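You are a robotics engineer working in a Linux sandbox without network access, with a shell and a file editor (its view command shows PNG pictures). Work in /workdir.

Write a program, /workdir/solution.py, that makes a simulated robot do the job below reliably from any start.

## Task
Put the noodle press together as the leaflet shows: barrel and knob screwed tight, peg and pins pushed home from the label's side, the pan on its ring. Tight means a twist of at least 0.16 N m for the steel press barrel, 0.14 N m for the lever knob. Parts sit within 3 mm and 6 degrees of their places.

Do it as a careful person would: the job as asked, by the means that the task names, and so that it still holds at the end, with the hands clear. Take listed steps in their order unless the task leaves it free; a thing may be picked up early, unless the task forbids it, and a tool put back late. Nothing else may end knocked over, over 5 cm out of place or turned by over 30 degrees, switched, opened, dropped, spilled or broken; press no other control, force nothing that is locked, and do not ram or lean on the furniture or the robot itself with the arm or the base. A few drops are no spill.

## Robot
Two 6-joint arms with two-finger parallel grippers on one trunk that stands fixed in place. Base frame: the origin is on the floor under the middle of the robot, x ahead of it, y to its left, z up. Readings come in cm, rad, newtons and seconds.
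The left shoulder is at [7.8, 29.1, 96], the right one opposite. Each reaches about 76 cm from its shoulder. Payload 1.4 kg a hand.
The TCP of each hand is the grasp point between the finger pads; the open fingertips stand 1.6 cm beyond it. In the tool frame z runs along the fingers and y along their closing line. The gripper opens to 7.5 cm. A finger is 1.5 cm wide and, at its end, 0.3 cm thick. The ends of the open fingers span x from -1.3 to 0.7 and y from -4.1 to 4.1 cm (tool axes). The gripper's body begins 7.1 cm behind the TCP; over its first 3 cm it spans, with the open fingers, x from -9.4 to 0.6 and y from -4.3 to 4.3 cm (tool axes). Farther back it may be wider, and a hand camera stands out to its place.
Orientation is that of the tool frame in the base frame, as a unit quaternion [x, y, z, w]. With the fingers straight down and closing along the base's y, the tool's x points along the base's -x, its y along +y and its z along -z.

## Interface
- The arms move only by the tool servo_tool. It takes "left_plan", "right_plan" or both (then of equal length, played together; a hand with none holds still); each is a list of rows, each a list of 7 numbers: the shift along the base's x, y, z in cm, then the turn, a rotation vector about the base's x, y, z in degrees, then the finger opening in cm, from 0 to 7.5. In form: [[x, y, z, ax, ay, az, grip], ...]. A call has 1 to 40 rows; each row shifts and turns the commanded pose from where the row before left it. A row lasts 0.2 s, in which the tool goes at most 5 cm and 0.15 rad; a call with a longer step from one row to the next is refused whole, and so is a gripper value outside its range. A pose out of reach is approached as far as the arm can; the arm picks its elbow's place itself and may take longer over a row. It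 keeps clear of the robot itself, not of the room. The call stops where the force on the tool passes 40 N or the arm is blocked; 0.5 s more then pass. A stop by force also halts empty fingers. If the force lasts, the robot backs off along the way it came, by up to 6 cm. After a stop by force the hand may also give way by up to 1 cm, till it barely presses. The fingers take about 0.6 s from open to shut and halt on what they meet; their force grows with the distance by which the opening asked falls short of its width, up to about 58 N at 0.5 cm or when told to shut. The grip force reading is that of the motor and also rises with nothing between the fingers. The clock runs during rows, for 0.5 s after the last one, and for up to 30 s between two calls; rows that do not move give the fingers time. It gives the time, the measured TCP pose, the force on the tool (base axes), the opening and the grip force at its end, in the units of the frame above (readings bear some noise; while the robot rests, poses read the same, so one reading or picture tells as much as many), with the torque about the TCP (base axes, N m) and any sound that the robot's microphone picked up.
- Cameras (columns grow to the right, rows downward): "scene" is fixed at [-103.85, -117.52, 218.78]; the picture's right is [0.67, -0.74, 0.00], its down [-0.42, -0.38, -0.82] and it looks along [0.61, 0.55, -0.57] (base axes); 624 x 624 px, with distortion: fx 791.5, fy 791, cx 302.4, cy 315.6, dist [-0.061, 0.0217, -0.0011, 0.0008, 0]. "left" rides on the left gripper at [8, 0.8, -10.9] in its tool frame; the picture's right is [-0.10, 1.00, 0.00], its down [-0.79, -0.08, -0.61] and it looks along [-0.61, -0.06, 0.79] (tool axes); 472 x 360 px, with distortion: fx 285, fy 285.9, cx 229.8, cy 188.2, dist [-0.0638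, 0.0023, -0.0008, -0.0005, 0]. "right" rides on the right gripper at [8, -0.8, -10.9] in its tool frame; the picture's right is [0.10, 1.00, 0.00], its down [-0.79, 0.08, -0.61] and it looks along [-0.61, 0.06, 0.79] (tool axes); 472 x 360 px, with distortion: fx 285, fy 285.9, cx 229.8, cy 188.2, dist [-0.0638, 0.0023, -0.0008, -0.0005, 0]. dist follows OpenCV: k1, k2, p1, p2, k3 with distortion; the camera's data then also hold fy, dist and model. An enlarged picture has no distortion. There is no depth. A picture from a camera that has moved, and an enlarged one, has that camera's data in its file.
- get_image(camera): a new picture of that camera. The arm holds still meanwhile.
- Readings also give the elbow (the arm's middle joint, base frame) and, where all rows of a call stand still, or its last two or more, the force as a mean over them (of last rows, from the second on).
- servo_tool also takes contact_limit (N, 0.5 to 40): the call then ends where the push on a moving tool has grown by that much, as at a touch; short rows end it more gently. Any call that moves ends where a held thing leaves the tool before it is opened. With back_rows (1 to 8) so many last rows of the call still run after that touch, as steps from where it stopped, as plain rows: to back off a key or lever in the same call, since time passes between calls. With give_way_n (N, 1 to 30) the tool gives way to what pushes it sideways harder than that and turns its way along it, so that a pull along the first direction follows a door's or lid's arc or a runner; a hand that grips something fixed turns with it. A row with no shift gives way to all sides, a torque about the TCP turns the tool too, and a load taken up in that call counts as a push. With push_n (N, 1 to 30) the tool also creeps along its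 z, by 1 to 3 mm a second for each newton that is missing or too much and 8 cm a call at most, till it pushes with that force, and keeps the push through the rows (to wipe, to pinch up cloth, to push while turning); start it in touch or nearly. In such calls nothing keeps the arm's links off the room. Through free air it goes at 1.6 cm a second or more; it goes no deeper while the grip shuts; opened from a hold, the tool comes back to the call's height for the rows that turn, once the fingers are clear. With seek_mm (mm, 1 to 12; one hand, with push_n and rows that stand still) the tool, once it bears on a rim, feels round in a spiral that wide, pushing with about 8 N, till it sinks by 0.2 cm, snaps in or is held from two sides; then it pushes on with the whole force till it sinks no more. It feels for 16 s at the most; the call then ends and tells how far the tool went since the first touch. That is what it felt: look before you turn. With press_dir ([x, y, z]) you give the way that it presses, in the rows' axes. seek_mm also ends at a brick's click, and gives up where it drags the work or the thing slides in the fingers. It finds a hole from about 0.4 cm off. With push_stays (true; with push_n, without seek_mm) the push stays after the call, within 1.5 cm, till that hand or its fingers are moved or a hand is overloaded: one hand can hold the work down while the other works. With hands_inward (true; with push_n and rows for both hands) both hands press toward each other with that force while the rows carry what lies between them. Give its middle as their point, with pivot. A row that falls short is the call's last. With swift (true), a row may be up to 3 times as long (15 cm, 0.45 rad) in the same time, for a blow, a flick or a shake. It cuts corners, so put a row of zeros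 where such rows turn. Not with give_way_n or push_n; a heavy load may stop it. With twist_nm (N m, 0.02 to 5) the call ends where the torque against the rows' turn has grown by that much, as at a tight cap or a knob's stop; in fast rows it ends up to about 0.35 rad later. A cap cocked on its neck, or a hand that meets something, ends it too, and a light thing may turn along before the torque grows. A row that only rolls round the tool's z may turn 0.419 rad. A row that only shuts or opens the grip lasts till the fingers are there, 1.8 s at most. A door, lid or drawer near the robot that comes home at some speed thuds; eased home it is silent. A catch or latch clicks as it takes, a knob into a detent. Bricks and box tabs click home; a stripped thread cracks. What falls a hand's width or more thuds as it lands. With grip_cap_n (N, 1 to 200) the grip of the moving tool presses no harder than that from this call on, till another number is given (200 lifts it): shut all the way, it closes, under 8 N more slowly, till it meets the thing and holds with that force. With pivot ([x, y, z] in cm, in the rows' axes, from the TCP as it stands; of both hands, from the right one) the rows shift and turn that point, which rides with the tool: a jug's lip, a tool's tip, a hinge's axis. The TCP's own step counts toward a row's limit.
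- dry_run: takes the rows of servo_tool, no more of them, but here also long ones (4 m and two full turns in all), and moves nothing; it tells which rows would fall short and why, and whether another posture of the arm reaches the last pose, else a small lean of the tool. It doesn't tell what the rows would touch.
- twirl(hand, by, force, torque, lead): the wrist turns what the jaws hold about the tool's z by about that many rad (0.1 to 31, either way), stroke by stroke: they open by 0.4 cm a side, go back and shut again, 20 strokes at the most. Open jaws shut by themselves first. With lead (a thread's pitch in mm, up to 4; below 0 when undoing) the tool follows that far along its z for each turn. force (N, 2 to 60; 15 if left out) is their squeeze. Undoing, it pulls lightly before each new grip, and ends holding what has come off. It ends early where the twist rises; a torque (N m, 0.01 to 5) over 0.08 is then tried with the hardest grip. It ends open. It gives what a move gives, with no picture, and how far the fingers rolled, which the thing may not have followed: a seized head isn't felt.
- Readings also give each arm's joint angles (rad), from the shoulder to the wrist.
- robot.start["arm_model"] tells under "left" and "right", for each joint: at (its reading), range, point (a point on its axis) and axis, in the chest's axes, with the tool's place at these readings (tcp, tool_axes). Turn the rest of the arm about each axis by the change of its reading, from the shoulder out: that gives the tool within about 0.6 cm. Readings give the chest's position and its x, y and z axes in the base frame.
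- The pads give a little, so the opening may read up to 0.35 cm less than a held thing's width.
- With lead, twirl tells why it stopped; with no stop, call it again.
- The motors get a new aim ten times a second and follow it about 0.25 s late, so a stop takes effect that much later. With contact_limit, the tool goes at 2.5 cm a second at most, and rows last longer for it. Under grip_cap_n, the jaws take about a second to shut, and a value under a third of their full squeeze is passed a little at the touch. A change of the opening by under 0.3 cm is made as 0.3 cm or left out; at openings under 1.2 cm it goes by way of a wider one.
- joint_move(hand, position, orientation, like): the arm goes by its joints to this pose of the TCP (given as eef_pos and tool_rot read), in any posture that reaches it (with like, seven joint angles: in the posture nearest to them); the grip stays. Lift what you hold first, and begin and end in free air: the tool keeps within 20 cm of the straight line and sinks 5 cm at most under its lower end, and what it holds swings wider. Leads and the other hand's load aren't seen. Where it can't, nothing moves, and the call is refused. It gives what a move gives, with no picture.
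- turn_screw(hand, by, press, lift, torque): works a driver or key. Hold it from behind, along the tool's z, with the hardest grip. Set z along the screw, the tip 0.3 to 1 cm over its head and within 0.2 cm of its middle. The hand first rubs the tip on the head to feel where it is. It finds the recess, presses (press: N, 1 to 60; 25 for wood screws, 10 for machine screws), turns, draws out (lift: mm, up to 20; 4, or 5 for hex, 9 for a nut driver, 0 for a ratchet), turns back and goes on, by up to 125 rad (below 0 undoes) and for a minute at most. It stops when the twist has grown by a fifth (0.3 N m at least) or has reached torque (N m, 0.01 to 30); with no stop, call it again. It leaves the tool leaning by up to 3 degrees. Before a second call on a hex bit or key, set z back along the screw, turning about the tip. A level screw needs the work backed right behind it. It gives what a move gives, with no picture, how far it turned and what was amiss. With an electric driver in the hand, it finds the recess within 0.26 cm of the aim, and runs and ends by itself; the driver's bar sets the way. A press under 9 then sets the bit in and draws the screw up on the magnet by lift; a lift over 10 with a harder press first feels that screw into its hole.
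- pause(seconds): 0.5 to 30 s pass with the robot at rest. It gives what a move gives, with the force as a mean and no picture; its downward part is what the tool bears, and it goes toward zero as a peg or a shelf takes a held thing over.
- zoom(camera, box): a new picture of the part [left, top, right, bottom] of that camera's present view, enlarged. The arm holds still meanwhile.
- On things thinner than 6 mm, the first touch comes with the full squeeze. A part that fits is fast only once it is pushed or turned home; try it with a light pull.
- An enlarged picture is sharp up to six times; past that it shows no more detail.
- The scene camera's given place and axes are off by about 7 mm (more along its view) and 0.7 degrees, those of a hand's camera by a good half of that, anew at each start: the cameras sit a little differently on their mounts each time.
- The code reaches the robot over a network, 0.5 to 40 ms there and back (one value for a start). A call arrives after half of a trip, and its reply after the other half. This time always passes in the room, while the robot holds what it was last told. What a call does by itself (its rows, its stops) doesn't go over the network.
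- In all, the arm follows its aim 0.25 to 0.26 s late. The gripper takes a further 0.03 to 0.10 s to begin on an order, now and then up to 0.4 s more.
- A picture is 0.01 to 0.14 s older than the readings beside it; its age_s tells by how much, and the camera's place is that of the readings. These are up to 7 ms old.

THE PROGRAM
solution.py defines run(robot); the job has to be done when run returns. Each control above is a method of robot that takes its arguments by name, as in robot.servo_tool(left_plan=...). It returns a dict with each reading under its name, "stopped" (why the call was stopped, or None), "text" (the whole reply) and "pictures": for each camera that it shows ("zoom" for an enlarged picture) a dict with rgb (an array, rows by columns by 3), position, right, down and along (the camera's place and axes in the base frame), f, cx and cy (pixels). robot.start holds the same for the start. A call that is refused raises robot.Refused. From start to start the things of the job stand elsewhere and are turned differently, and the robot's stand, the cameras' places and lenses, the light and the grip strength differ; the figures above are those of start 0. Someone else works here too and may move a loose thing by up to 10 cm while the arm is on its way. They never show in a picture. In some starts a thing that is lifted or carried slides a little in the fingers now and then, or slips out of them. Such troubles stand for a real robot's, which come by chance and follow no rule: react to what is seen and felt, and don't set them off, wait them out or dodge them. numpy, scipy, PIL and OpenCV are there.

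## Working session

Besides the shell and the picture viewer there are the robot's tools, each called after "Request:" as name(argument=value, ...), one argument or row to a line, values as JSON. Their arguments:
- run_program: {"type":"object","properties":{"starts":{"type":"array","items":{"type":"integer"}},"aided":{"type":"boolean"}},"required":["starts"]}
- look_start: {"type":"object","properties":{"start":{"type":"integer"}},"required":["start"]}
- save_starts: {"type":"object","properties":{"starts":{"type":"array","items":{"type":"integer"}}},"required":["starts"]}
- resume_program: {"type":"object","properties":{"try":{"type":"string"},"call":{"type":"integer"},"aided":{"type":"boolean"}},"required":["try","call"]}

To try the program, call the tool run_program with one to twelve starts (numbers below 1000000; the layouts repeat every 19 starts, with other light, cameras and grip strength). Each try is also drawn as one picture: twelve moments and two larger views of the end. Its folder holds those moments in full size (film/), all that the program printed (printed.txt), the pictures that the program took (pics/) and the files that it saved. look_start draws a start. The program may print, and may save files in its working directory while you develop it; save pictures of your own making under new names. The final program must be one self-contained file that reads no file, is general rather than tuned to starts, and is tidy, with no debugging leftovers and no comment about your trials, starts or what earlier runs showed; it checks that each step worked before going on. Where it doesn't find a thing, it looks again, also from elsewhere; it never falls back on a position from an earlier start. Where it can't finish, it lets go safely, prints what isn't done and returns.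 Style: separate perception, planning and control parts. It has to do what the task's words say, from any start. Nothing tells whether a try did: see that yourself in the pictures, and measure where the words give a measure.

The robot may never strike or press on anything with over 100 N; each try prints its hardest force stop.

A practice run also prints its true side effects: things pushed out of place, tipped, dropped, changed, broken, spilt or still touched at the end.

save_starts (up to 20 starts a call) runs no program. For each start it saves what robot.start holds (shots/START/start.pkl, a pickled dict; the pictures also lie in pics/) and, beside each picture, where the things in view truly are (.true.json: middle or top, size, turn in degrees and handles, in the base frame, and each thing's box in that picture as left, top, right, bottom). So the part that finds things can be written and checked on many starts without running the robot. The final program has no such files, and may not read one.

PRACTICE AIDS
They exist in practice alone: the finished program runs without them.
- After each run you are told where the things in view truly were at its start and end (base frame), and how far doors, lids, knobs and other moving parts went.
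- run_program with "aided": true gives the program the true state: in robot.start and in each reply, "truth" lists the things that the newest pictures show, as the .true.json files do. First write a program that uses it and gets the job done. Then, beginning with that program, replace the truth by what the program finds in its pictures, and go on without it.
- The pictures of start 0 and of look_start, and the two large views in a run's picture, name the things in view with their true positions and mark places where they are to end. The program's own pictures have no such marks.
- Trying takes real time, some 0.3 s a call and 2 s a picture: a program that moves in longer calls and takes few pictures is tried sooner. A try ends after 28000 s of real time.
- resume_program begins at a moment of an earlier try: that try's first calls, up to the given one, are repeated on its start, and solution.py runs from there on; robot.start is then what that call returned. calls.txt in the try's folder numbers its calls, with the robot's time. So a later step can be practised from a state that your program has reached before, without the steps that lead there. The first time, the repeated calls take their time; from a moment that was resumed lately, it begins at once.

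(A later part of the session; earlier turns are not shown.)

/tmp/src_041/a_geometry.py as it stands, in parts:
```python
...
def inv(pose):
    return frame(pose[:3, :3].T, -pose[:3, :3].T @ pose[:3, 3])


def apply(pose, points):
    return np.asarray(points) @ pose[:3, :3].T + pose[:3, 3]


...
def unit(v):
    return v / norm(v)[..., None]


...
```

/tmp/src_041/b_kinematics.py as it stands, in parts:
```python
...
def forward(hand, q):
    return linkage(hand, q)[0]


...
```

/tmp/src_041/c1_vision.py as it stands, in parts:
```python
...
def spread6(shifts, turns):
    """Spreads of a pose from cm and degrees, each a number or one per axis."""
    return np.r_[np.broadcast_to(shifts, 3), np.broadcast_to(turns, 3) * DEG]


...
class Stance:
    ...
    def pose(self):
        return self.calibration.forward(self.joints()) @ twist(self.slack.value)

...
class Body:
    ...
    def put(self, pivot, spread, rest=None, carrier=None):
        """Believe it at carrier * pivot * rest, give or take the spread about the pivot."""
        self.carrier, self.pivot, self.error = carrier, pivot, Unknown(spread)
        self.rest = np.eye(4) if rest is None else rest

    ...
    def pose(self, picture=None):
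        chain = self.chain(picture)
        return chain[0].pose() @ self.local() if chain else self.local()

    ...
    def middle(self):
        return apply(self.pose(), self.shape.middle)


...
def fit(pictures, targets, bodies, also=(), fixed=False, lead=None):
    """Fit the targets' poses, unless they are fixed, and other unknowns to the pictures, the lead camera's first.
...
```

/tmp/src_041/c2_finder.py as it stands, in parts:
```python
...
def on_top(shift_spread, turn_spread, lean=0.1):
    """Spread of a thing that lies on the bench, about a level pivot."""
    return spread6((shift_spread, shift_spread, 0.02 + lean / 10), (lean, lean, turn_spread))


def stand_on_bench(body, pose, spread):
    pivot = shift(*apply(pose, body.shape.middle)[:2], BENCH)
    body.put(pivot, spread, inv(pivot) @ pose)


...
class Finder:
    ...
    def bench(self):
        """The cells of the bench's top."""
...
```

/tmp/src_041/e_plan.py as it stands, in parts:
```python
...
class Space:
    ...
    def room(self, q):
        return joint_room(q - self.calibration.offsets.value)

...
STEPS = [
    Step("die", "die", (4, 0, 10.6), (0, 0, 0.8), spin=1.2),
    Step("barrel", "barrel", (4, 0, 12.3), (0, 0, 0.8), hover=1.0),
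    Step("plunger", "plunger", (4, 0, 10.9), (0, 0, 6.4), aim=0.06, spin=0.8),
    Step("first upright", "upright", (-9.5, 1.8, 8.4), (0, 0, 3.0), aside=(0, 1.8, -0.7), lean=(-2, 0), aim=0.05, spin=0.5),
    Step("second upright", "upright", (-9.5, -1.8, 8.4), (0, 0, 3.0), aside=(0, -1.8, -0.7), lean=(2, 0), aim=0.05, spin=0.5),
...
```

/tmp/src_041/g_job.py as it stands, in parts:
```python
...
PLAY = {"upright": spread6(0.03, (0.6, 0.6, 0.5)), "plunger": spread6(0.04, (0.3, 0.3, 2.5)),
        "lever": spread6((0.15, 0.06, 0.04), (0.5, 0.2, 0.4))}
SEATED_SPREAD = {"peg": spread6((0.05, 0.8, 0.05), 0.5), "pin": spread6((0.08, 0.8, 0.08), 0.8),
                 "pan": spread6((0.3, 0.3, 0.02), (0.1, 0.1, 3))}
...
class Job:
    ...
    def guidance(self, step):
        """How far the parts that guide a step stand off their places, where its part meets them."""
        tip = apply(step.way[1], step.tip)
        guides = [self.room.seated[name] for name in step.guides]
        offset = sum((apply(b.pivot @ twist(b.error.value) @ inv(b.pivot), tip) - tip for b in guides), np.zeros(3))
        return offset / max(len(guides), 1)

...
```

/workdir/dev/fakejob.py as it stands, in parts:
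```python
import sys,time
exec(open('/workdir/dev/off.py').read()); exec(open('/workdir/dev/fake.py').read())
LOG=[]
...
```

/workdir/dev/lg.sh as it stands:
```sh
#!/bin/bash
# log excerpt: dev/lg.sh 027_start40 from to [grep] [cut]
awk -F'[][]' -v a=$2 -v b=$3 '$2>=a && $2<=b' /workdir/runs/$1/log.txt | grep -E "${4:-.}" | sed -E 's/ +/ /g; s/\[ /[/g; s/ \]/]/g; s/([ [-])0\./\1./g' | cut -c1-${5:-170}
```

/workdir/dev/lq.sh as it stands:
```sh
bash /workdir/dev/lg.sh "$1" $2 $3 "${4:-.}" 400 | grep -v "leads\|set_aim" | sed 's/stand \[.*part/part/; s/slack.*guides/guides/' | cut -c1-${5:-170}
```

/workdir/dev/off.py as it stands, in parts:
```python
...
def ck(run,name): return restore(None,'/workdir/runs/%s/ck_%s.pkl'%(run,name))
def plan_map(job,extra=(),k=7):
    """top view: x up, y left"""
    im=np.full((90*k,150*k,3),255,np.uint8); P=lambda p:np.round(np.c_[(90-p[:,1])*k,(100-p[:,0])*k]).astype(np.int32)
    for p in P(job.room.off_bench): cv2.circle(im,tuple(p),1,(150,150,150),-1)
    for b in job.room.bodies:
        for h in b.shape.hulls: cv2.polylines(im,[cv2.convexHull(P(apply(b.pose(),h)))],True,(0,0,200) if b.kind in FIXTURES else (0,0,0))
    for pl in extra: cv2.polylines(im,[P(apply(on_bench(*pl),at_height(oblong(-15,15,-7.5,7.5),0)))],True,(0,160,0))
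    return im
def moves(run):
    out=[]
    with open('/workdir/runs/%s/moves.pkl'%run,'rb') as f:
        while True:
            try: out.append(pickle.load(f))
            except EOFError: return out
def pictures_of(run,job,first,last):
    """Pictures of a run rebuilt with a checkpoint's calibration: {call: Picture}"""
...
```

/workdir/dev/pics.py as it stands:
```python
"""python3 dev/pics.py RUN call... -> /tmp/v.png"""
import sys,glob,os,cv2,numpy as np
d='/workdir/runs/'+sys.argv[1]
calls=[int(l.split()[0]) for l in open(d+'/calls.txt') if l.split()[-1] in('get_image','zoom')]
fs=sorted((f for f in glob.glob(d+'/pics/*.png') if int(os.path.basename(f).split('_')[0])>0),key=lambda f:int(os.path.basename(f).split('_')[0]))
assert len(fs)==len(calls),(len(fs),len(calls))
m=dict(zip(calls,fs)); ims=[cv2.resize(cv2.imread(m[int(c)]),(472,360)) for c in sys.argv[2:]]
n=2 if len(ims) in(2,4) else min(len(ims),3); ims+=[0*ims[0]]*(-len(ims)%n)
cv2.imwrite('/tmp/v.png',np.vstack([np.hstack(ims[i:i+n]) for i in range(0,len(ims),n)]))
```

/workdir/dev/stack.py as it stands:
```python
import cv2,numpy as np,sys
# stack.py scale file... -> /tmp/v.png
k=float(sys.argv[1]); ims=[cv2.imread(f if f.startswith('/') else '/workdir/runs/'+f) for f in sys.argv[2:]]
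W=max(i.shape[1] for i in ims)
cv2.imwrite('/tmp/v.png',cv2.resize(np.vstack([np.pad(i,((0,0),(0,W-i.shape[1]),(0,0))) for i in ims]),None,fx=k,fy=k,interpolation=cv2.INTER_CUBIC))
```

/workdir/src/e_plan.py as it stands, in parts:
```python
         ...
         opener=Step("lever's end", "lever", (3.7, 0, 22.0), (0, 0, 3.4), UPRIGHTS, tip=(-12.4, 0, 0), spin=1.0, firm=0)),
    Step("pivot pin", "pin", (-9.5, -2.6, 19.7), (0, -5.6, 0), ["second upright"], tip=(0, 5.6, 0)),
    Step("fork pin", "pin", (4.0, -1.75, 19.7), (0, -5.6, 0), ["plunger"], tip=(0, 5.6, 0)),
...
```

```bash
cd /workdir; cat > /tmp/b2.py <<'E'
exec(open('/workdir/dev/off.py').read())
import sys,re
for s in sys.argv[1:]:
    run='041_start'+s; job=ck(run,'knob'); log=open('/workdir/runs/%s/log.txt'%run).read()
    cps={m[2]:int(m[1]) for m in re.finditer(r'\[(\d+)\] CHECKPOINT (.*?) real',log)}; print(s,cps)
    P=pictures_of(run,job,cps['pivot pin']-10,9999); st=job.room.stand; pose=st.pose()
    for c,p in P.items():
        out=[]
        for k in (5,7,8):
            step=STEPS[k]; pin=job.room.seated[step.name]; gs=[job.room.seated[g] for g in step.guides]
            for t in STEPS[:11]: job.room.seated[t.name].put(t.seat,PLAY.get(t.kind,spread6(.04,.3)),carrier=st)
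            stand_on_bench(st,pose,on_top(.4,1.5)); pin.put(step.seat,SEATED_SPREAD['pin'],carrier=st)
            if not p.enlarged: 
                f=fit([p],[st,*gs,pin],job.room.bodies)
                view=unit(apply(inv(pin.pose()),p.pose()[:3,3]))
                if f[pin][1]>20: out.append('%s q%.2f n%d y%.2f (g %.2f) view %.2f'%(step.name,*f[pin],pin.error.value[1],job.guidance(step)[1],view[1]))
        if out: print(c,p.camera[0],' | '.join(out))
E
python3 /tmp/b2.py 91 | cut -c1-200; bash dev/lq.sh 041_start91 947 1122 | grep -v "stroke at" | head -40;  grep -c "stroke at" runs/041_start*/log.txt | tr '\n' ' '
```

```text
91 {'cal': 73, 'stand': 111, 'die': 150, 'barrel': 257, 'plunger': 304, 'first upright': 348, 'second upright': 421, 'peg': 516, 'lever': 714, 'pivot pin': 796, 'fork pin': 888, 'head block': 947, 'kn
786 r fork pin q0.24 n40 y-0.10 (g -0.05) view 0.10
793 l pivot pin q0.88 n25 y0.07 (g 0.06) view 0.08
823 l peg q0.61 n38 y-0.03 (g 0.00) view -0.12 | fork pin q0.33 n34 y-0.35 (g 0.00) view -0.36
824 r fork pin q0.11 n34 y1.07 (g -0.03) view 0.03
830 l peg q0.68 n29 y-0.04 (g 0.00) view -0.05 | fork pin q0.42 n57 y-0.03 (g -0.02) view -0.26
831 r fork pin q0.01 n27 y0.00 (g -0.04) view 0.07
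840 l peg q0.66 n21 y-0.05 (g 0.00) view -0.01 | fork pin q0.26 n103 y-3.23 (g -0.05) view 0.04
841 r fork pin q0.06 n27 y0.80 (g -0.03) view 0.04
877 l fork pin q0.72 n44 y0.36 (g 0.37) view 0.15
885 l pivot pin q0.83 n24 y-0.29 (g 0.00) view 0.10 | fork pin q0.63 n53 y0.05 (g -0.00) view 0.06
886 r fork pin q0.78 n22 y0.06 (g 0.00) view 0.02
944 l pivot pin q0.82 n36 y-0.20 (g -0.01) view -0.85
983 l fork pin q0.84 n22 y-0.02 (g 0.01) view 0.31
[947] measure [(0.62, 181), (0.72, 390), (0.76, 277), (0.68, 869)] part [-.09 .06 -.01 -.01 -. -.] guides [-.04 .1 .02]
[947] inspect head block .68 [-.1 .07 .] [-.38 -.14 -.08]
[947] CHECKPOINT head block real 2049 s
[947] relay knob right [48. 6.5 .02] 4.89 .0
[949] refind knob .81 50 [.22 -.04 -.05 .]
[952] grip knob right 2.99 [-.17 -.08 -.19 -. . -.01]
[955] hold knob .83 .21 [-.02 .02 -.2 . -.01 -.] down [.5 . .87]
[961] refind knob .83 70 [.13 .05 -.08 -.]
[961] fetch knob left 1.97 [. . -1.] eye 64
[965] refind knob .85 60 [-.02 .04 -.03 -.]
[970] grip knob left 3.09 [.11 -.17 -.05 -. -. .]
[971] line up knob 1.18
[979] hold knob .79 .19 [-.04 .08 -.15 .01 -.01 .] down [-.01 .01 1.]
[979] measure [(0.72, 751), (0.72, 979), (0.82, 360)] part [.05 .02 -.06 .01 -. .] guides [.04 .08 -.02]
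[986] measure [(0.7, 1502), (0.7, 1899), (0.81, 689)] part [-. .01 .02 .01 -. .] guides [.04 .06 -.03]
[986] miss [.02 .04 -.] [-.08 .02 1.51] line [.03 -.03 -1.] 1 .89
[987] feel -.0 -.0 [-. -.03 1.]
[988] feel .02 .18 [.03 -.01 .98]
[989] feel .26 .0 [-.05 .04 .74]
[990] feel .28 .18 [-.06 .02 .72]
[991] feel .32 .34 [-.05 .02 .68]
[992] range -.1 4.1 1.07
[1002] caught? .51
[1109] to centre [.21 -.11 -.05]
[1114] centred [.06 -.16 .] [.02 .07 .4]
[1114] inserted knob True True short by .03
[1122] measure [(0.74, 835), (0.76, 632), (0.81, 307)] part [-.03 -.01 -. -.02 .01 .02] guides [. .06 -.05]
[1122] inspect knob .81 [-.01 .03 -.] [-1.35 .58 .]
[1122] CHECKPOINT knob real 2810 s
[1122] relay pan left [35.74 42.13 -2.79] 4.61 .0
runs/041_start81/log.txt:90 runs/041_start82/log.txt:92 runs/041_start83/log.txt:93 runs/041_start84/log.txt:92 runs/041_start85/log.txt:96 runs/041_start86/log.txt:37 runs/041_start87/log.txt:99 runs/041_start88/log.txt:103 runs/041_start89/log.txt:99 runs/041_start90/log.txt:30 runs/041_start91/log.txt:100 runs/041_start92/log.txt:91 
```

```bash
cd /workdir; bash dev/lq.sh 041_start91 844 889 | cut -c1-150; python3 /tmp/b2.py 81 82 83 85 87 88 89 92 | grep "{\|pivot" | sed 's/peg q[^|]*|//; s/| fork.*//; s/{.*lever.: [0-9]*,//' | cut -c1-120
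```

```text
[846] backer [(0.83, 127), (0.59, 39), (0.65, 135), (0.81, 111), (0.47, 128), (0.8, 128), (0.0, 0), (0.55, 346), (0.0, 0)] [.04 -.03 .06 -. . .] [. .3
[851] drive .0 .0 at [.01 -4.93 -.18] [-.27 -.36 .59] F [4.55 -5.06 .99] back [.16 .35 -.23] F [7.66 .78 -.62]
[852] drive 2.0 .0 at [. -4.68 -.2] [-.03 -.64 .58] F [3.61 -7.7 1.99] back [.31 .13 -.24] F [-3.03 1.55 .71]
[853] drive 2.0 .0 at [. -4.68 -.24] [-.27 -.5 .64] F [1.17 -6.52 -1.5] back [.33 .12 -.25] F [.26 2.83 -.2]
[854] drive 4.0 .0 at [.03 -4.6 -.19] [-.57 -.2 .57] F [-.52 -8.62 -2.19] back [.36 .07 -.22] F [-2.49 4.26 .4]
[855] drive 6.0 .0 at [-.01 -4.47 -.15] [-.43 -.18 .58] F [4.35 -9.99 .89] back [.42 . -.17] F [-3. 5.36 1.01]
[856] drive 8.0 .0 at [-. -3.91 -.17] [.3 -.42 .1] F [3.77 -11.05 -.] back [.48 -.06 -.15] F [5.15 8. -1.32]
[857] drive 8.0 .0 at [.03 -3.68 -.24] [-.41 -.33 .42] F [-.92 -10.52 -2.19] back [.48 -.06 -.15] F [4. 7.86 .08]
[858] drive 8.0 .0 at [-. -3.6 -.2] [-.33 -.39 .64] F [.08 -11.73 -2.29] back [.48 -.06 -.15] F [3.55 8.82 -.02]
[859] drive 10.0 .0 at [.01 -2.91 -.15] [.17 -.16 .04] F [3.62 -9.89 -.8] back [.55 -.21 -.15] F [8.32 8.25 -1.13]
[860] drive 10.0 .0 at [.09 -2.41 -.17] [.1 -.29 .15] F [.87 -9.67 -3.5] back [.61 -.27 -.11] F [7.87 9.21 -1.03]
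[861] drive 10.0 .0 at [-. -2.25 -.2] [-.22 -.32 .08] F [5.6 -15.35 1.09] back [.61 -.27 -.11] F [8.37 10.85 -.53]
[862] drive 12.0 .0 at [-.02 -2.13 -.19] [-.61 -.15 .36] F [.16 -15.04 -1.99] back [.64 -.33 -.09] F [7.86 11.18 -.53]
[863] drive 14.0 .0 at [-.03 -2.06 -.13] [-.53 -.2 .3] F [6.74 -19.23 .99] back [.66 -.35 .05] F [3.25 12.88 .08]
[864] drive 16.0 .0 at [-.08 -2.02 -.1] [-.43 -.18 .39] F [1.73 -21.94 3.91] back [.74 -.41 .04] F [7.89 14.99 -1.23]
[865] drive 18.0 -.24 at [-.08 -1.97 -.07] [-.33 -.21 .38] F [4.59 -23.64 4.4] back [.74 -.47 .07] F [3.77 15.05 .28]
[866] drive 20.0 -.71 at [-.08 -1.91 -.04] [-.27 -.18 .37] F [4.17 -27.82 3.31] back [.77 -.5 .11] F [1.83 16.35 .58]
[867] drive 22.0 -1.29 at [-.08 -1.85 .01] [-.19 -.24 .36] F [5.56 -27.89 1.2] back [.79 -.54 .12] F [2.29 18.65 -.72]
[868] drive 24.0 -2.03 at [.15 .12 .48] [2.85 -.17 -1.24] F [-1.39 -17.08 .41] back [1.02 -.89 .06] F [7.41 19.35 -.43]
[869] drive 24.0 -3.0 at [.04 .68 .51] [1.93 -.4 .46] F [-.85 -23.55 -2.18] back [.73 -.47 .05] F [7.27 21.27 -.53]
[870] drive 24.0 -3.0 at [.03 .72 .53] [1.82 -.49 .2] F [5.99 -26.66 .5] back [.81 -.44 -.19] F [9.76 20.5 -2.34]
[871] drive 26.0 -3.0 at [.02 .77 .57] [1.9 -.48 .17] F [5.6 -26.05 .8] back [.84 -.49 -.17] F [6.71 20.75 -.73]
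[872] drive 28.0 -3.0 at [.03 .82 .58] [1.93 -.55 .05] F [4.8 -28.87 .9] back [.89 -.53 -.18] F [2.29 23.35 .38]
[880] measure [(0.69, 594), (0.67, 452), (0.66, 135)] part [-.03 .02 -.02 . -.05 -.01] guides [-.01 .43 .11]
[880] inserted fork pin True True short by -.02
[888] measure [(0.7, 647), (0.79, 409), (0.71, 215)] part [-.05 .06 -.05 .01 . -.] guides [-.01 .02 -.]
[888] inspect fork pin .71 [-.05 .06 -.05] [.38 . -.15]
[888] CHECKPOINT fork pin real 1951 s
[888] relay head right [58.5 8. 1.84] 4.46 .0
81  'pivot pin': 743, 'fork pin': 836, 'head block': 917, 'knob': 1088, 'pan': 1121}
740 l  pivot pin q0.49 n35 y0.16 (g 0.05) view -0.32
770 l  pivot pin q0.73 n28 y0.25 (g 0.06) view -0.78 
776 l pivot pin q0.70 n30 y0.22 (g 0.06) view -0.75
789 l pivot pin q0.71 n32 y0.24 (g 0.06) view -0.74
825 l pivot pin q0.76 n37 y-0.22 (g -0.12) view -0.59
916 r  pivot pin q0.77 n35 y-0.17 (g -0.05) view -0.06 
82  'pivot pin': 816, 'fork pin': 913, 'head block': 980, 'knob': 1150, 'pan': 1192}
846 l  pivot pin q0.72 n28 y0.29 (g 0.04) view -0.77 
854 l pivot pin q0.69 n31 y0.34 (g 0.02) view -0.77 
870 l pivot pin q0.74 n32 y0.33 (g 0.03) view -0.77
902 l pivot pin q0.68 n39 y0.13 (g -0.03) view -0.63
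910 l pivot pin q0.61 n40 y-0.08 (g -0.02) view -0.63 
83  'pivot pin': 669, 'fork pin': 755, 'head block': 820, 'knob': 991, 'pan': 1047}
666 l pivot pin q0.84 n25 y-0.03 (g -0.03) view 0.06
752 l  pivot pin q0.66 n29 y-0.09 (g -0.01) view -0.19 
85  'pivot pin': 717, 'fork pin': 806, 'head block': 865, 'knob': 1060, 'pan': 1095}
714 l  pivot pin q0.59 n31 y0.18 (g 0.09) view -0.30
715 r pivot pin q0.88 n21 y0.14 (g 0.10) view 0.04 
744 l  pivot pin q0.54 n30 y0.20 (g 0.06) view -0.39
750 l pivot pin q0.52 n31 y0.17 (g 0.08) view -0.32 
760 l  pivot pin q0.53 n31 y0.19 (g 0.06) view -0.30 
795 l pivot pin q0.81 n31 y-0.02 (g -0.01) view -0.09 
803 l pivot pin q0.70 n35 y-0.06 (g -0.01) view -0.17 
87  'pivot pin': 741, 'fork pin': 836, 'head block': 888, 'knob': 1064, 'pan': 1114}
738 l pivot pin q0.80 n24 y0.04 (g 0.05) view -0.11
739 r  pivot pin q0.67 n32 y0.09 (g 0.11) view -0.21 
833 l pivot pin q0.88 n30 y-0.02 (g 0.03) view -0.06 
885 l pivot pin q0.73 n23 y0.22 (g -0.02) view -0.84
88  'pivot pin': 730, 'fork pin': 826, 'head block': 885, 'knob': 1040, 'pan': 1076}
727 l  pivot pin q0.67 n35 y0.14 (g 0.09) view -0.28
823 l  pivot pin q0.75 n35 y-0.09 (g -0.00) view -0.18 
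882 l pivot pin q0.82 n29 y0.39 (g 0.13) view -0.86
89  'pivot pin': 729, 'fork pin': 822, 'head block': 865, 'knob': 1017, 'pan': 1070}
726 l  pivot pin q0.79 n36 y0.11 (g 0.13) view -0.10
819 l  pivot pin q0.75 n26 y0.01 (g 0.03) view -0.17 
862 l pivot pin q0.66 n24 y0.80 (g 0.00) view -0.77
92  'pivot pin': 709, 'fork pin': 800, 'head block': 856, 'knob': 1038, 'pan': 1145}
706 l  pivot pin q0.90 n37 y0.04 (g 0.08) view -0.12
797 l pivot pin q0.82 n36 y-0.13 (g -0.03) view -0.06 
```

```bash
cd /workdir; bash dev/lq.sh 041_start86 822 893 . 150
```

```text
[826] refind knob .85 66 [.05 -.07 -.09 .]
[826] fetch knob left 1.81 [. . -1.] eye 105
[828] refind knob .82 59 [-.18 -.03 -.03 -.]
[832] grip knob left 3.0 [.34 .03 -.1 -. -.02 -.]
[833] line up knob 1.1
[840] hold knob .82 .2 [.15 .01 -.1 .01 .01 -.] down [-.01 -.02 1.]
[840] measure [(0.71, 828), (0.73, 674), (0.82, 298)] part [. . . -. -. -.] guides [.12 -.03 .02]
[848] measure [(0.71, 1658), (0.7, 1280), (0.78, 583)] part [. .01 -.02 . . -.] guides [.12 -.05 .03]
[853] miss [-.02 .08 -.] [-.73 -.67 -.07] line [.02 -.03 -1.] 1 1.27
[854] feel .02 -.0 [.12 -.05 .98]
[855] feel .11 .11 [.11 -.14 .89]
[856] feel .22 .2 [.13 -.15 .78]
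[857] feel .27 .35 [.2 -.13 .73]
[858] range -.2 4.0 .77
[859] stroke at [-.17 .14 .67] roll .044 F [-3. .1 .9] T [.01 -.02 .05] w 3.0
[860] stroke at [-.13 .11 .68] roll .085 F [-4.4 .8 1.3] T [. .06 -.01] w 3.0
[861] stroke at [-.14 .08 .7] roll .124 F [-4.4 2.2 2.2] T [.04 -.01 .01] w 3.0
[862] stroke at [-.04 .52 .69] roll 1.411 F [-3.7 3.5 1.7] T [-.01 . .05] w 3.0
[863] stroke at [.26 .23 .69] roll 2.705 F [3.3 -1.5 5.] T [.03 -.02 .08] w 3.0
[864] stroke at [-.06 .29 .69] roll 3.998 F [1.8 -2.7 5.1] T [-.03 -.04 .04] w 3.0
[868] caught? .49
[871] !! ['heard: thud'] None
[877] TROUBLE the knob has left the fingers
[885] measure [(0.71, 630), (0.8, 467), (0.25, 300)] part [-1.22 .9 -1.22 -.06 -.05 -.] guides [.07 .05 -.01]
[885] inspect knob .25 [-1.3 1.01 -1.22] [-3.56 -2.59 -.]
[888] measure [(0.74, 786), (0.77, 681), (0.13, 470)] part [.54 -.52 -2.5 -.26 .26 -.08] guides [.07 .06 -.02]
[888] inspect knob .13 [1. -.09 -2.61] [-14.83 14.87 -.]
[892] measure [(0.71, 946), (0.79, 756), (0.22, 539)] part [.74 .7 .3 -.01 .13 .03] guides [.07 .02 -.]
[892] inspect knob .22 [.96 .72 .29] [-.56 7.38 .]
[892] TROUBLE the knob is not in the press
[893] search ['knob'] 3
```

```bash
cd /workdir; cat > dev/scr.py <<'E'
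import re,glob,sys
num=lambda s:[float(x) for x in re.findall(r'-?\d+\.?\d*(?:e-?\d+)?',s)]
for run in sys.argv[2:]:
  for d in sorted(glob.glob('/workdir/runs/%s_start*'%run)):
    on=False; row=''
    for l in open(d+'/log.txt'):
        if 'fetch ' in l: on='fetch '+sys.argv[1] in l
        w=l.split()
        if not on or len(w)<3: continue
        if w[1]=='feel': feel=num(l)[3:]
        if w[1]=='range': row='%s rim %3d %3d %3d |'%(d[-2:],*[100*x for x in feel]); st=[]
        if w[1]=='stroke': st.append(num(l)[1:5])
        if w[1]=='caught?': row+=' '.join('(%d,%d,%d)'%tuple(100*x for x in s[:3]) for s in st[2:])+' c%s |'%w[2]; n=len(st)
        if w[1] in('inserted','TROUBLE') and row:
            if 'c' not in row: row+=' '.join('(%d,%d,%d)'%tuple(100*x for x in s[:3]) for s in st[2:6]); n=99
            print(row,' '.join('%d'%(100*s[2]) for s in st[n:] if s[3]>3.5),' '.join(w[3:6])[:12]); row=''
        if w[1]=='CHECKPOINT': on=False
E
python3 dev/scr.py knob 035 039 041
```

```text
57 rim -31  45  73 |(64,-27,75) (-25,-53,74) (-49,45,77) c1.95 |  True False s
57 rim  -6  13  54 |(15,-7,49) (20,-5,44) (11,-20,53) (-16,2,45) c0.54 | -15 11 6 4 3 10 9 10 True True sh
58 rim   2  28  53 |(4,-6,46) (8,1,45) (4,2,51) (-1,-9,44) c0.46 | 19 18 18 11 16 12 14 22 True True sh
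59 rim   1  14  51 |(0,-3,44) (11,-6,50) (2,-24,60) (-27,-22,45) c0.44 | 30 30 35 35 35 35 33 24 True True sh
59 rim   1  14  51 | c0.48 |  True True sh
60 rim   1  19  56 |(6,-10,49) (-7,11,51) (-5,31,54) (-4,28,51) c0.4 | 10 10 21 5 8 9 13 16 True True sh
61 rim   0  16  51 |(1,4,45) (2,-10,37) (-8,-4,40) c0.49 | 17 18 11 19 28 27 32 26 True True sh
64 rim -18  25  54 |(2,6,43) (-6,14,44) (8,16,42) (5,5,36) c0.51 | 13 4 4 9 7 14 11 True True sh
64 rim -18  25  54 | c0.55 |  True True sh
65 rim  12   6  46 |(-28,33,-48) (-57,67,-51) (-20,94,-48) (2,86,-54) c0.65 |  knob has lef
67 rim  -7   5  48 |(-2,-1,30) (-8,10,28) (-12,10,35) (-19,22,28) c0.45 | -9 -8 -7 -8 -9 -4 -12 -6 True True sh
67 rim  -7   5  48 | c0.51 |  True True sh
68 rim  -4   4  56 |(3,-11,47) (-3,4,47) (-6,-5,54) (-20,2,47) c0.47 | 14 2 15 6 8 4 2 13 True True sh
69 rim  -2  -3  68 |(1,-1,53) (-23,18,51) (-8,57,56) (13,41,53) c0.48 | 26 28 39 39 40 42 39 30 True True sh
70 rim  -3  12  51 |(8,-1,48) (3,-10,40) (7,-3,55) (-11,-5,41) c0.45 | 9 -2 -5 5 7 6 5 0 True True sh
72 rim  12  13  77 |(-7,0,50) (-8,-4,49) (-5,-7,51) (-12,3,47) c0.36 | 24 33 33 30 26 36 28 27 True True sh
73 rim   0   4 100 |(-4,19,66) (3,24,57) (11,12,52) (-2,11,46) c0.49 | 14 18 5 18 -2 19 7 True True sh
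74 rim   1   8  66 |(-3,9,53) (-13,10,40) (-12,20,48) (-17,23,41) c0.51 | 8 12 19 18 9 21 15 9 True True sh
75 rim  -8  13  60 |(4,-8,45) (9,-4,47) (3,-17,49) (-18,-8,47) c0.49 | 18 27 30 20 24 31 22 22 True True sh
76 rim  -6  14  55 |(0,-4,45) (4,7,45) (5,11,53) (6,2,54) (6,4,52) (1,2,46) c0.54 | 4 4 9 -2 8 5 5 0 True True sh
77 rim  -8   1  62 |(10,-7,48) (21,-25,47) (-2,-42,47) (-21,-42,45) c0.51 | -1 13 13 11 5 9 17 6 True True sh
78 rim   1   5  56 |(7,-4,48) (-2,-6,45) (-1,-20,47) (-7,-2,44) c0.41 | 14 10 18 22 11 16 19 True True sh
79 rim   0   0  62 |(-1,-2,52) (5,-7,46) (0,-6,56) (-17,0,45) c0.39 | 25 19 24 22 26 24 15 16 True True sh
81 rim   5  10  56 |(-6,-3,49) (-9,13,55) (-6,24,48) c0.49 | 23 10 22 8 21 12 17 13 True True sh
82 rim   1  26  54 |(3,-7,48) (5,-6,43) (8,4,52) (-5,-6,47) c0.51 | 9 12 10 15 14 14 9 14 True True sh
83 rim  -1  32  56 |(9,-2,45) (-16,17,41) (-3,46,33) (8,63,34) c0.45 | 16 10 3 18 8 14 11 21 True True sh
84 rim  -1   6  65 |(-4,2,54) (7,2,55) (1,-20,50) (-3,3,47) c0.48 | 2 6 19 11 11 8 7 17 True True sh
85 rim  37   1  79 |(-52,-14,79) (-24,56,81) (18,4,79) (-14,1,75) c1.06 |  True False s
85 rim  -2  21  60 |(2,-5,59) (-6,-2,30) (-4,24,28) (9,23,30) c0.39 | 21 18 24 16 25 20 18 24 True True sh
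86 rim  20 -13  73 |(-14,8,70) (-4,52,69) (26,23,69) (-6,28,69) c0.49 |  knob has lef
87 rim  -2   4  61 |(-3,0,44) (-7,9,40) (-7,23,55) (-12,11,45) c0.5 | 10 6 23 20 17 13 28 22 True True sh
88 rim -19   1  62 |(4,1,40) (5,2,35) (4,-1,34) (-12,4,33) c0.5 | 5 5 8 13 2 4 5 9 True True sh
89 rim  -1  18  53 |(2,-15,46) (-11,0,41) (-3,5,50) (-14,14,44) c0.54 | 13 8 5 -12 4 6 6 8 True True sh
91 rim  -5   2  68 |(1,-3,50) (-1,-14,47) (-21,-23,52) (-33,1,48) c0.51 | 28 39 34 25 22 25 23 36 True True sh
92 rim  -9   5  67 |(9,5,53) (1,1,51) (-4,-1,42) (-8,14,46) c0.46 | 6 10 8 13 12 8 7 8 True True sh
```

```bash
cd /workdir; python3 dev/scr.py barrel 039 041 | cut -c1-130
```

```text
69 rim  -2  -6  71 |(-3,0,72) (-5,3,67) (-4,6,64) (-4,10,62) c0.38 | 9 21 18 True True sh
70 rim   1   8  68 |(-5,-6,63) (-14,2,60) (-10,12,64) (5,16,59) c0.4 | 16 17 17 True True sh
71 rim  -2  11  76 |(5,0,70) (1,-5,66) (-8,-10,57) (-8,-3,57) c0.38 | 10 23 17 -23 fingers walk
71 rim  -2  11  76 | c0.36 |  True True sh
72 rim  -4   8  75 |(5,2,68) (-1,1,65) (0,-2,56) (1,4,56) c0.38 | 20 20 18 True True sh
73 rim   0   8  73 |(7,5,72) (8,-3,64) (3,-12,56) c0.33 | 14 20 17 fingers walk
73 rim   0   8  73 | c0.3 |  True True sh
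74 rim   3   9  69 |(1,3,60) (-5,-1,56) (-4,-8,60) (-4,-1,56) c0.41 | 36 38 33 True True sh
75 rim  -1   9  71 |(-2,3,66) (2,3,62) (5,0,54) c0.41 | 11 13 11 True True sh
76 rim   3   3  67 |(-2,3,63) (-11,5,60) (-2,4,63) (3,13,56) c0.39 | 13 20 22 True True sh
77 rim  -5  11  75 |(4,-1,67) (2,-1,63) (0,2,55) c0.38 | 19 23 12 True True sh
78 rim  -3  -4  68 |(0,4,66) (12,-21,55) (-8,-20,51) c0.39 | 9 -1 8 True True sh
79 rim   1   5  73 |(3,-1,67) (-2,-3,64) (1,-6,56) (3,-5,53) c0.4 | 4 1 4 True True sh
80 rim   3   4  72 |(6,1,70) (16,-3,66) (12,-22,63) (-1,-27,54) c0.37 | 18 14 18 True True sh
81 rim   6  13  74 |(0,-1,70) (-25,24,69) (-3,52,66) (33,45,62) c0.38 | 19 8 2 True True sh
82 rim   2  -1  67 |(4,1,60) (-5,0,59) (2,2,56) (0,5,56) c0.39 | 5 7 5 True True sh
83 rim   0   2  70 |(-2,0,66) (-6,4,57) (4,11,51) c0.35 | 31 28 27 True True sh
84 rim   1  -8  77 |(1,5,72) (10,-4,65) (0,-9,53) c0.36 | 19 21 25 True True sh
85 rim -16  17  80 |(0,-3,70) (4,-2,65) (6,-15,55) (0,-12,53) c0.38 | 32 28 27 True True sh
86 rim  -5   1  68 |(4,2,66) (-4,-4,60) (4,-2,56) (5,4,54) c0.44 | 2 4 -7 True True sh
87 rim   0   2  64 |(0,-3,62) (-1,-2,59) (-3,5,56) c0.37 | 4 11 10 True True sh
88 rim   0   1  73 |(-1,-1,67) (-4,-1,65) (-2,0,57) (3,4,55) c0.35 | 22 8 8 True True sh
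89 rim  -2   2  66 |(-1,-1,62) (-2,-7,57) (-8,-4,59) (-6,7,54) c0.37 | 11 20 23 True True sh
90 rim  -1   4  77 |(-2,-1,72) (-7,2,69) (-3,4,61) (-1,5,59) c0.32 | 20 23 24 True True sh
91 rim   2  11  78 |(5,-4,74) (-4,-17,73) (-12,-16,62) (-13,-5,60) c0.38 | 8 14 17 True True sh
92 rim   1   0  70 |(1,5,67) (11,-18,56) (-14,-25,49) c0.37 | 11 14 7 True True sh
```

```bash
cd /workdir; bash dev/lq.sh 041_start84 1103 1200 . 150; bash dev/lq.sh 041_start84 876 910 . 150; python3 dev/stack.py 1 041_start84/$(ls runs/041_start84 | grep "fit_110._pan" | head -1) 041_start84/fit_1114_pan.jpg 041_start84/fit_1141_pan.jpg
```

```text
[1103] measure [(0.66, 499), (0.77, 706), (0.79, 297)] part [.01 .14 .03 .02 .01 .12] guides [.02 .1 .02]
[1103] inspect knob .79 [.02 .1 .03] [1.16 .3 .]
[1103] CHECKPOINT knob real 2689 s
[1107] refind pan .62 270 [.18 .3 .01 -.01]
[1110] pull pan left [-.17 -.31 -.71] [-2.1 -2.1 5.6]
[1111] pull pan left [-2.1 -1.23 -3.86] [4.8 3.6 -2.1]
[1114] refind pan .0 153 [. . . .]
[1114] refind pan .0 165 [. . . .]
[1114] refind pan .0 152 [. . . .]
[1114] TROUBLE the pan is not where it was
[1115] search ['pan'] 3
[1133] found [('barrel', array([37.27, 21.65, -2.76]), np.float64(1.0)), ('pan', array([63.44, 74.38, .2]), np.float64(1.0))]
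[1135] refind pan .61 278 [-.09 -.05 -.06 .02]
[1137] pull pan left [-.21 -.34 -.92] [-7.3 -4.1 5.1]
[1138] pull pan left [-2.15 -1.76 -4.03] [5.4 2.4 -2.7]
[1141] refind pan .0 162 [. . . .]
[1141] refind pan .0 163 [. . . .]
[1141] refind pan .0 147 [. . . .]
[1141] TROUBLE the pan is not where it was
[1142] search ['pan'] 3
[1160] found [('barrel', array([37.27, 21.65, -2.76]), np.float64(1.0)), ('pan', array([63.47, 74.77, .23]), np.float64(1.0))]
[1162] refind pan .63 269 [-.31 .09 -.01 -.]
[1165] pull pan left [-.11 -.23 -.63] [-8.4 -7.3 5.3]
[1166] pull pan left [-2.18 -1.52 -3.81] [5.6 1.8 -3.]
[1169] refind pan .0 158 [. . . .]
[1169] refind pan .0 160 [. . . .]
[1169] refind pan .0 156 [. . . .]
[1169] TROUBLE the pan is not where it was
[1170] search ['pan'] 3
[1187] found [('barrel', array([37.27, 21.65, -2.76]), np.float64(1.0)), ('pan', array([63.43, 75.16, .17]), np.float64(1.0))]
[1190] refind pan .59 281 [-. -.1 -.16 .01]
[1190] refind pan .59 281 [-. -.1 -.16 .01]
[1190] refind pan .59 281 [-. -.1 -.16 .01]
[1194] pull pan left [-.4 -.32 -1.09] [-6.1 -3.6 5.5]
[1195] pull pan left [-2.2 -1.52 -4.14] [3.8 3.3 -2.7]
[1198] refind pan .0 165 [. . . .]
[1198] refind pan .0 164 [. . . .]
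[1198] refind pan .0 164 [. . . .]
[1198] TROUBLE the pan is not where it was
[1199] search ['pan'] 3
[876] measure [(0.65, 212), (0.7, 453), (0.7, 275), (0.63, 976)] part [-.07 -.02 -.04 -. .01 .] guides [.1 .04 .02]
[876] inspect head block .63 [-.06 -.02 .01] [-.26 .65 .15]
[876] CHECKPOINT head block real 1898 s
[876] relay knob left [42. 59. 1.49] 4.81 .0
[879] refind knob .81 65 [.25 -.51 .01 -.]
[884] grip knob left 3.06 [-.02 -.04 .13 -.01 -. .]
[886] !! ['right hand out of reach, approached as far as the arm can: row 4 (row 4: the arm would meet the other arm; short by 2.8 cm and .052 rad)'] 
[886] TROUBLE the right arm has not arrived
[887] !! ["right hand out of reach, approached as far as the arm can: row 2 (row 2: the arm can't take that pose from this posture; short by .8 cm and
[887] line up knob 1.49
[895] hold knob .62 .31 [.1 . -.28 -. -. .] down [.5 .02 .87]
[897] hold knob .85 .12 [-.08 . .08 . . -.] down [.48 . .88]
[904] refind knob .81 68 [-.04 -.04 -.13 -.]
[904] TROUBLE the knob sits badly in the fingers
[905] fetch knob left 2.23 [. . -1.] eye 111
[907] refind knob .82 57 [-.15 -. -.05 -.]
[910] grip knob left 3.04 [-.2 -.11 -.09 . .02 -.01]
```

View /tmp/v.png

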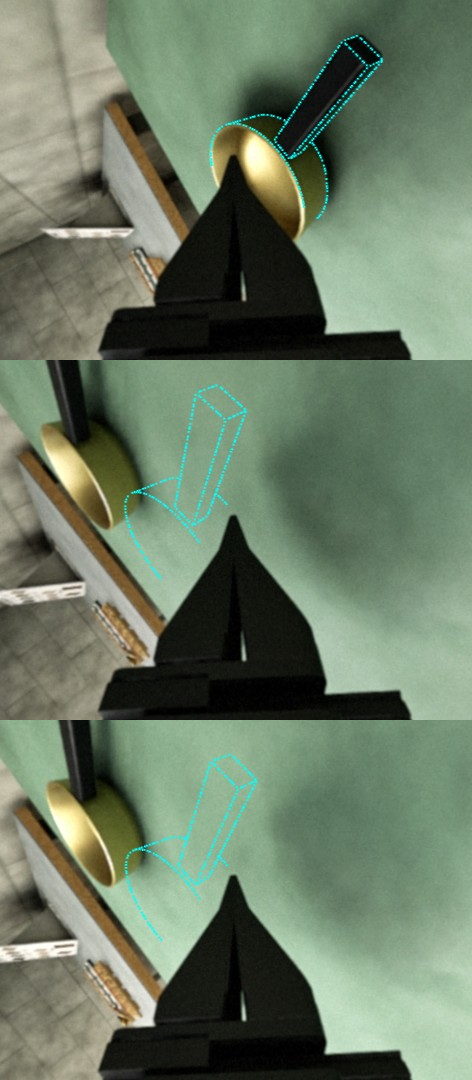

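```bash
cd /workdir; bash dev/lq.sh 041_start90 135 160 . 150;  bash dev/lq.sh 041_start90 205 262 . 190; bash dev/lq.sh 041_start90 543 720 . 190; bash dev/lq.sh 041_start90 950 1000 . 190; python3 dev/stack.py 1 041_start90/$(ls runs/041_start90 | grep "fit_054._peg" | head -1) 041_start90/fit_0602_peg.jpg 041_start90/$(ls runs/041_start90 | grep "fit_098._peg" | tail -1)
```

```text
[138] refind peg .73 106 [.04 -.06 -.03 .]
[142] grip peg right 1.49 [-.1 -.12 -.07 -.01 -. .01]
[145] SLID peg .79 .79 [-.4 .06 .08 -. .06 -.01] down [-.23 -. .97]
[153] refind peg .69 98 [-.01 -.26 -.05 .]
[153] route [48.34 32.94 .] 33 []
[155] refind stand .67 268 [-.09 -.13 -.02 -.]
[158] grip stand left 1.8 [-.03 -.05 -. -. . .]
[160] drag lag [.59 -.22 .13 .01 -.02 -.08] 2.02 .66 [.79 1.03 .04 . .01 .11]
[207] refind stand .75 309 [.35 .16 . .]
[207] CHECKPOINT stand real 477 s
[207] fetch die left 2.25 [.25 .43 -.87] eye 44
[209] refind die .72 221 [.12 .17 .07 .02]
[212] grip die left 4.75 [-.03 -.1 -.05 -. -. -.]
[213] line up die .77
[214] !! [] stopped in row 7 (left hand): the held thing left the tool; the commanded pose is now the measured one
[214] TROUBLE stopped in row 7 (left hand): the held thing left the tool; the commanded pose is now the measured one
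[215] search ['die'] 3
[236] found [('barrel', array([31.19, 46.5 , -.]), np.float64(1.0)), ('die', array([37.04, 63.04, -.44]), np.float64(1.0))]
[236] fetch die left 2.44 [-.09 .15 -.98] eye 57
[238] refind die .7 248 [-.12 -.08 .04 .]
[238] TROUBLE the pan is not where it was
[239] search ['pan'] 3
[257] found [('die', array([36.92, 62.97, -.44]), np.float64(1.0)), ('pan', array([47.62, 80.21, 1.97]), np.float64(1.0))]
[257] fetch die left 2.53 [.17 .3 -.94] eye 50
[260] refind die .72 244 [-.06 .01 .01 .01]
[543] measure [(0.69, 666), (0.75, 956)] part [.01 .07 -.02 . . -.02] guides [. . .]
[543] inspect second upright .75 [.03 .05 -.02] [.17 .13 -1.2]
[543] CHECKPOINT second upright real 1147 s
[543] fetch peg left 3.46 [. .17 -.98] eye 108
[546] refind peg .7 102 [-.03 -.11 -.06 .]
[549] grip peg left 1.46 [.04 -.09 .21 -. . .]
[550] line up peg .74
[551] !! ['heard: thud'] stopped in row 6 (left hand): the held thing left the tool; the commanded pose is now the measured one
[551] TROUBLE stopped in row 6 (left hand): the held thing left the tool; the commanded pose is now the measured one
[552] search ['peg'] 3
[569] found [('die', array([37.51, 21.98, -2.77]), np.float64(1.0)), ('pan', array([47.62, 80.21, 1.97]), np.float64(1.0))]
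[569] search ['peg'] 4
[599] found [('pan', array([47.62, 80.21, 1.97]), np.float64(1.0)), ('peg', array([60.68, -42.13, 1.49]), np.float64(1.0))]
[599] relay peg right [37.06 -9.42 2.25] 6.43 .35
[602] refind peg .24 118 [.44 -.24 .01 .07]
[602] refind peg .22 116 [-.35 -.23 -. .07]
[602] refind peg .21 115 [1.81 .56 . .07]
[602] TROUBLE the peg is not where it was
[603] search ['peg'] 3
[611] found [('die', array([37.51, 21.98, -2.77]), np.float64(1.0)), ('pan', array([47.62, 80.21, 1.97]), np.float64(1.0))]
[611] search ['peg'] 4
[620] found [('die', array([37.51, 21.98, -2.77]), np.float64(1.0)), ('pan', array([47.62, 80.21, 1.97]), np.float64(1.0))]
[620] search ['peg'] 9
[662] found [('die', array([37.51, 21.98, -2.77]), np.float64(1.0)), ('pan', array([47.62, 80.21, 1.97]), np.float64(1.0))]
[662] search ['peg'] 9
[702] found [('die', array([37.51, 21.98, -2.77]), np.float64(1.0)), ('pan', array([47.62, 80.21, 1.97]), np.float64(1.0))]
[702] GIVEN UP ['peg']
[702] TROUBLE can't find the peg
[703] search ['peg'] 3
[719] found [('die', array([37.51, 21.98, -2.77]), np.float64(1.0)), ('pan', array([47.62, 80.21, 1.97]), np.float64(1.0))]
[719] search ['peg'] 4
[955] found [('die', array([37.51, 21.98, -2.77]), np.float64(1.0)), ('pan', array([47.62, 80.21, 1.97]), np.float64(1.0))]
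[955] GIVEN UP ['peg']
[955] TROUBLE can't find the peg
[956] search ['peg'] 3
[983] found [('pan', array([47.62, 80.21, 1.97]), np.float64(1.0)), ('peg', array([17.03, 72.41, -.08]), np.float64(1.0))]
[983] relay peg left [38.97 59.05 .46] 5.27 .0
[985] refind peg .5 87 [-.25 .83 -. .03]
[985] refind peg .52 85 [-.25 .85 -. .03]
[985] refind peg .46 87 [-.44 .76 . -.03]
[989] grip peg left .0 [-.09 -.07 .06 -.01 . -.01]
[991] TROUBLE missed the peg
[992] relay peg left [40.89 61.02 -2.23] 5.68 .0
[994] refind peg .41 99 [-.03 .35 .02 -.04]
[994] refind peg .36 108 [-.23 -1.72 .01 -.05]
[994] refind peg .36 108 [-.23 -1.73 .01 -.05]
[997] grip peg left .0 [-.01 .05 .01 -. . .01]
[999] TROUBLE missed the peg
[1000] relay peg left [40.83 62.26 .59] 6.02 .0
```

View /tmp/v.png

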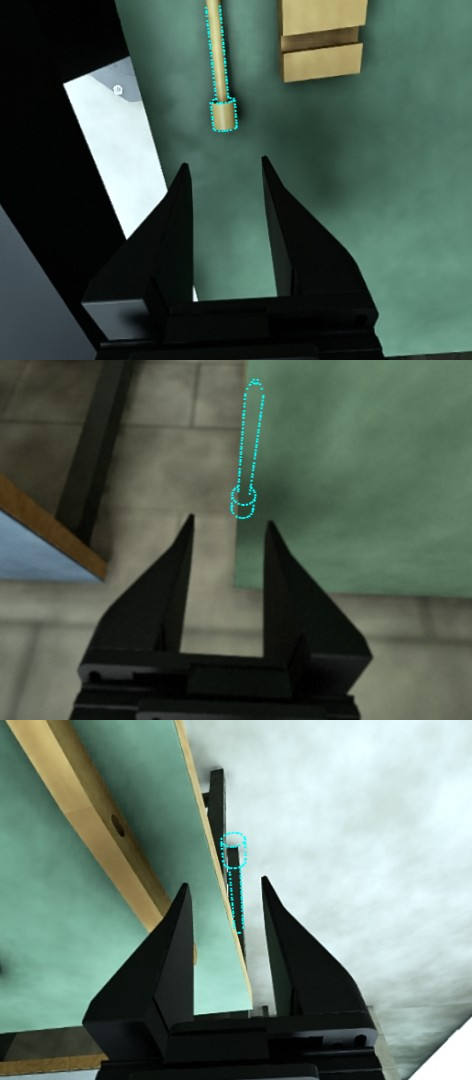

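```bash
cd /workdir; cat > /tmp/b3.py <<'E'
exec(open('/workdir/dev/off.py').read())
run='041_start90'; job=ck(run,'second_upright'); c=job.arms['left'].calibration
for m in moves(run):
    if 549<=m['call']<=552 and m['hand']=='left':
        print(m['call'],c.forward(m['read'])[:3,3].round(1),len(m['aims']),c.forward(m['aims'][::3])[:,:3,3].round(0).tolist())
print([(b.kind,b.middle().round(1)) for b in job.room.bodies if b.kind=='peg'], job.room.bench.min(0), job.room.bench.max(0))
cv2.imwrite('/tmp/m.png',plan_map(job,k=5))
E
python3 /tmp/b3.py; grep -h "relay peg\|relay pin\|relay knob" runs/041_*/log.txt | cut -c1-60 | awk '{print $3,$4,$5,$6,$7}' | sort | tr '\n' ';' | cut -c1-1500; grep -c . runs/041_start90/calls.txt; python3 dev/pics.py 041_start90 $(awk '$1>552 && $1<600 && $4=="get_image"{print $1}' runs/041_start90/calls.txt | head -8)
```

```text
549 [23.5 -8.5 76.1] 1 [[24.0, -8.0, 75.0]]
550 [23.3 -8.  79.1] 5 [[24.0, -9.0, 78.0], [24.0, -9.0, 80.0]]
551 [30.3 -5.  84.9] 52 [[24.0, -8.0, 80.0], [28.0, -6.0, 84.0], [32.0, -4.0, 87.0], [36.0, -1.0, 90.0], [39.0, 3.0, 94.0], [41.0, 7.0, 97.0], [43.0, 11.0, 100.0], [44.0, 15.0, 103.0], [44.0, 20.0, 106.0], [44.0, 23.0, 108.0], [43.0, 26.0, 107.0], [42.0, 31.0, 104.0], [40.0, 35.0, 102.0], [37.0, 39.0, 100.0], [35.0, 41.0, 98.0], [38.0, 41.0, 93.0], [42.0, 41.0, 88.0], [43.0, 41.0, 84.0]]
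552 [30.3 -4.9 84.9] 2 [[30.0, -5.0, 85.0]]
[('peg', array([24. , -4.2, 74.6]))] [ 19.5 -40. ] [87.  90.5]
knob left [39. 42.5 0.75];knob left [42. 59. 1.49];knob left [42. 62. 2.07];knob left [45. 45.5 1.14];knob left [48. 54.5 0.36];knob right [42. 3.5 1.01];knob right [46.5 5. 1.68];knob right [48. 6.5 0.02];knob right [52.5 8. -0.43];peg left [31.29 71.73 -1.8;peg left [33.62 43.28 -2.34];peg left [35.22 41.93 2.4;peg left [37.04 46.65 -2.51];peg left [38.97 59.05 0.46];peg left [40.83 62.26 0.59];peg left [40.89 61.02 -2.23];peg left [41.64 6.97 2.21];peg left [42.88 52.52 -2.44];peg left [45.75 56.9 -2.39];peg left [53.45 42.08 -2.47];peg right [23.9 -7.29 -0.03];peg right [37.06 -9.42 2.25];peg right [48.58 8.76 -0.82];peg right [49.59 10.65 1.93];pin left [33.92 42.34 0.51];pin left [35.7 71.58 -1.88];pin left [36.18 46.12 1.09];pin left [37.22 47.37 -2.99];pin left [37.47 51.11 -2.2;pin left [38.87 48.7 0.81];pin left [39.06 48.24 -2.28];pin left [39.29 54.46 -2.45];pin left [41.7 70.09 -1.89];pin left [45.11 45.29 -2.32];pin left [45.77 64.77 0.42];pin left [49.68 51.36 -2.37];pin left [50.08 54.2 0.31];pin left [51.43 54.15 0.23];pin right [ 30.56 -20.36;pin right [ 44.88 -13.53;pin right [39.01 3.14 2.22];pin right [39.1 6.01 2.13];pin right [47.96 6.9 -0.95];pin right [49.51 9.83 -0.9;pin right [54.06 11.27 -0.86];
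1028
```

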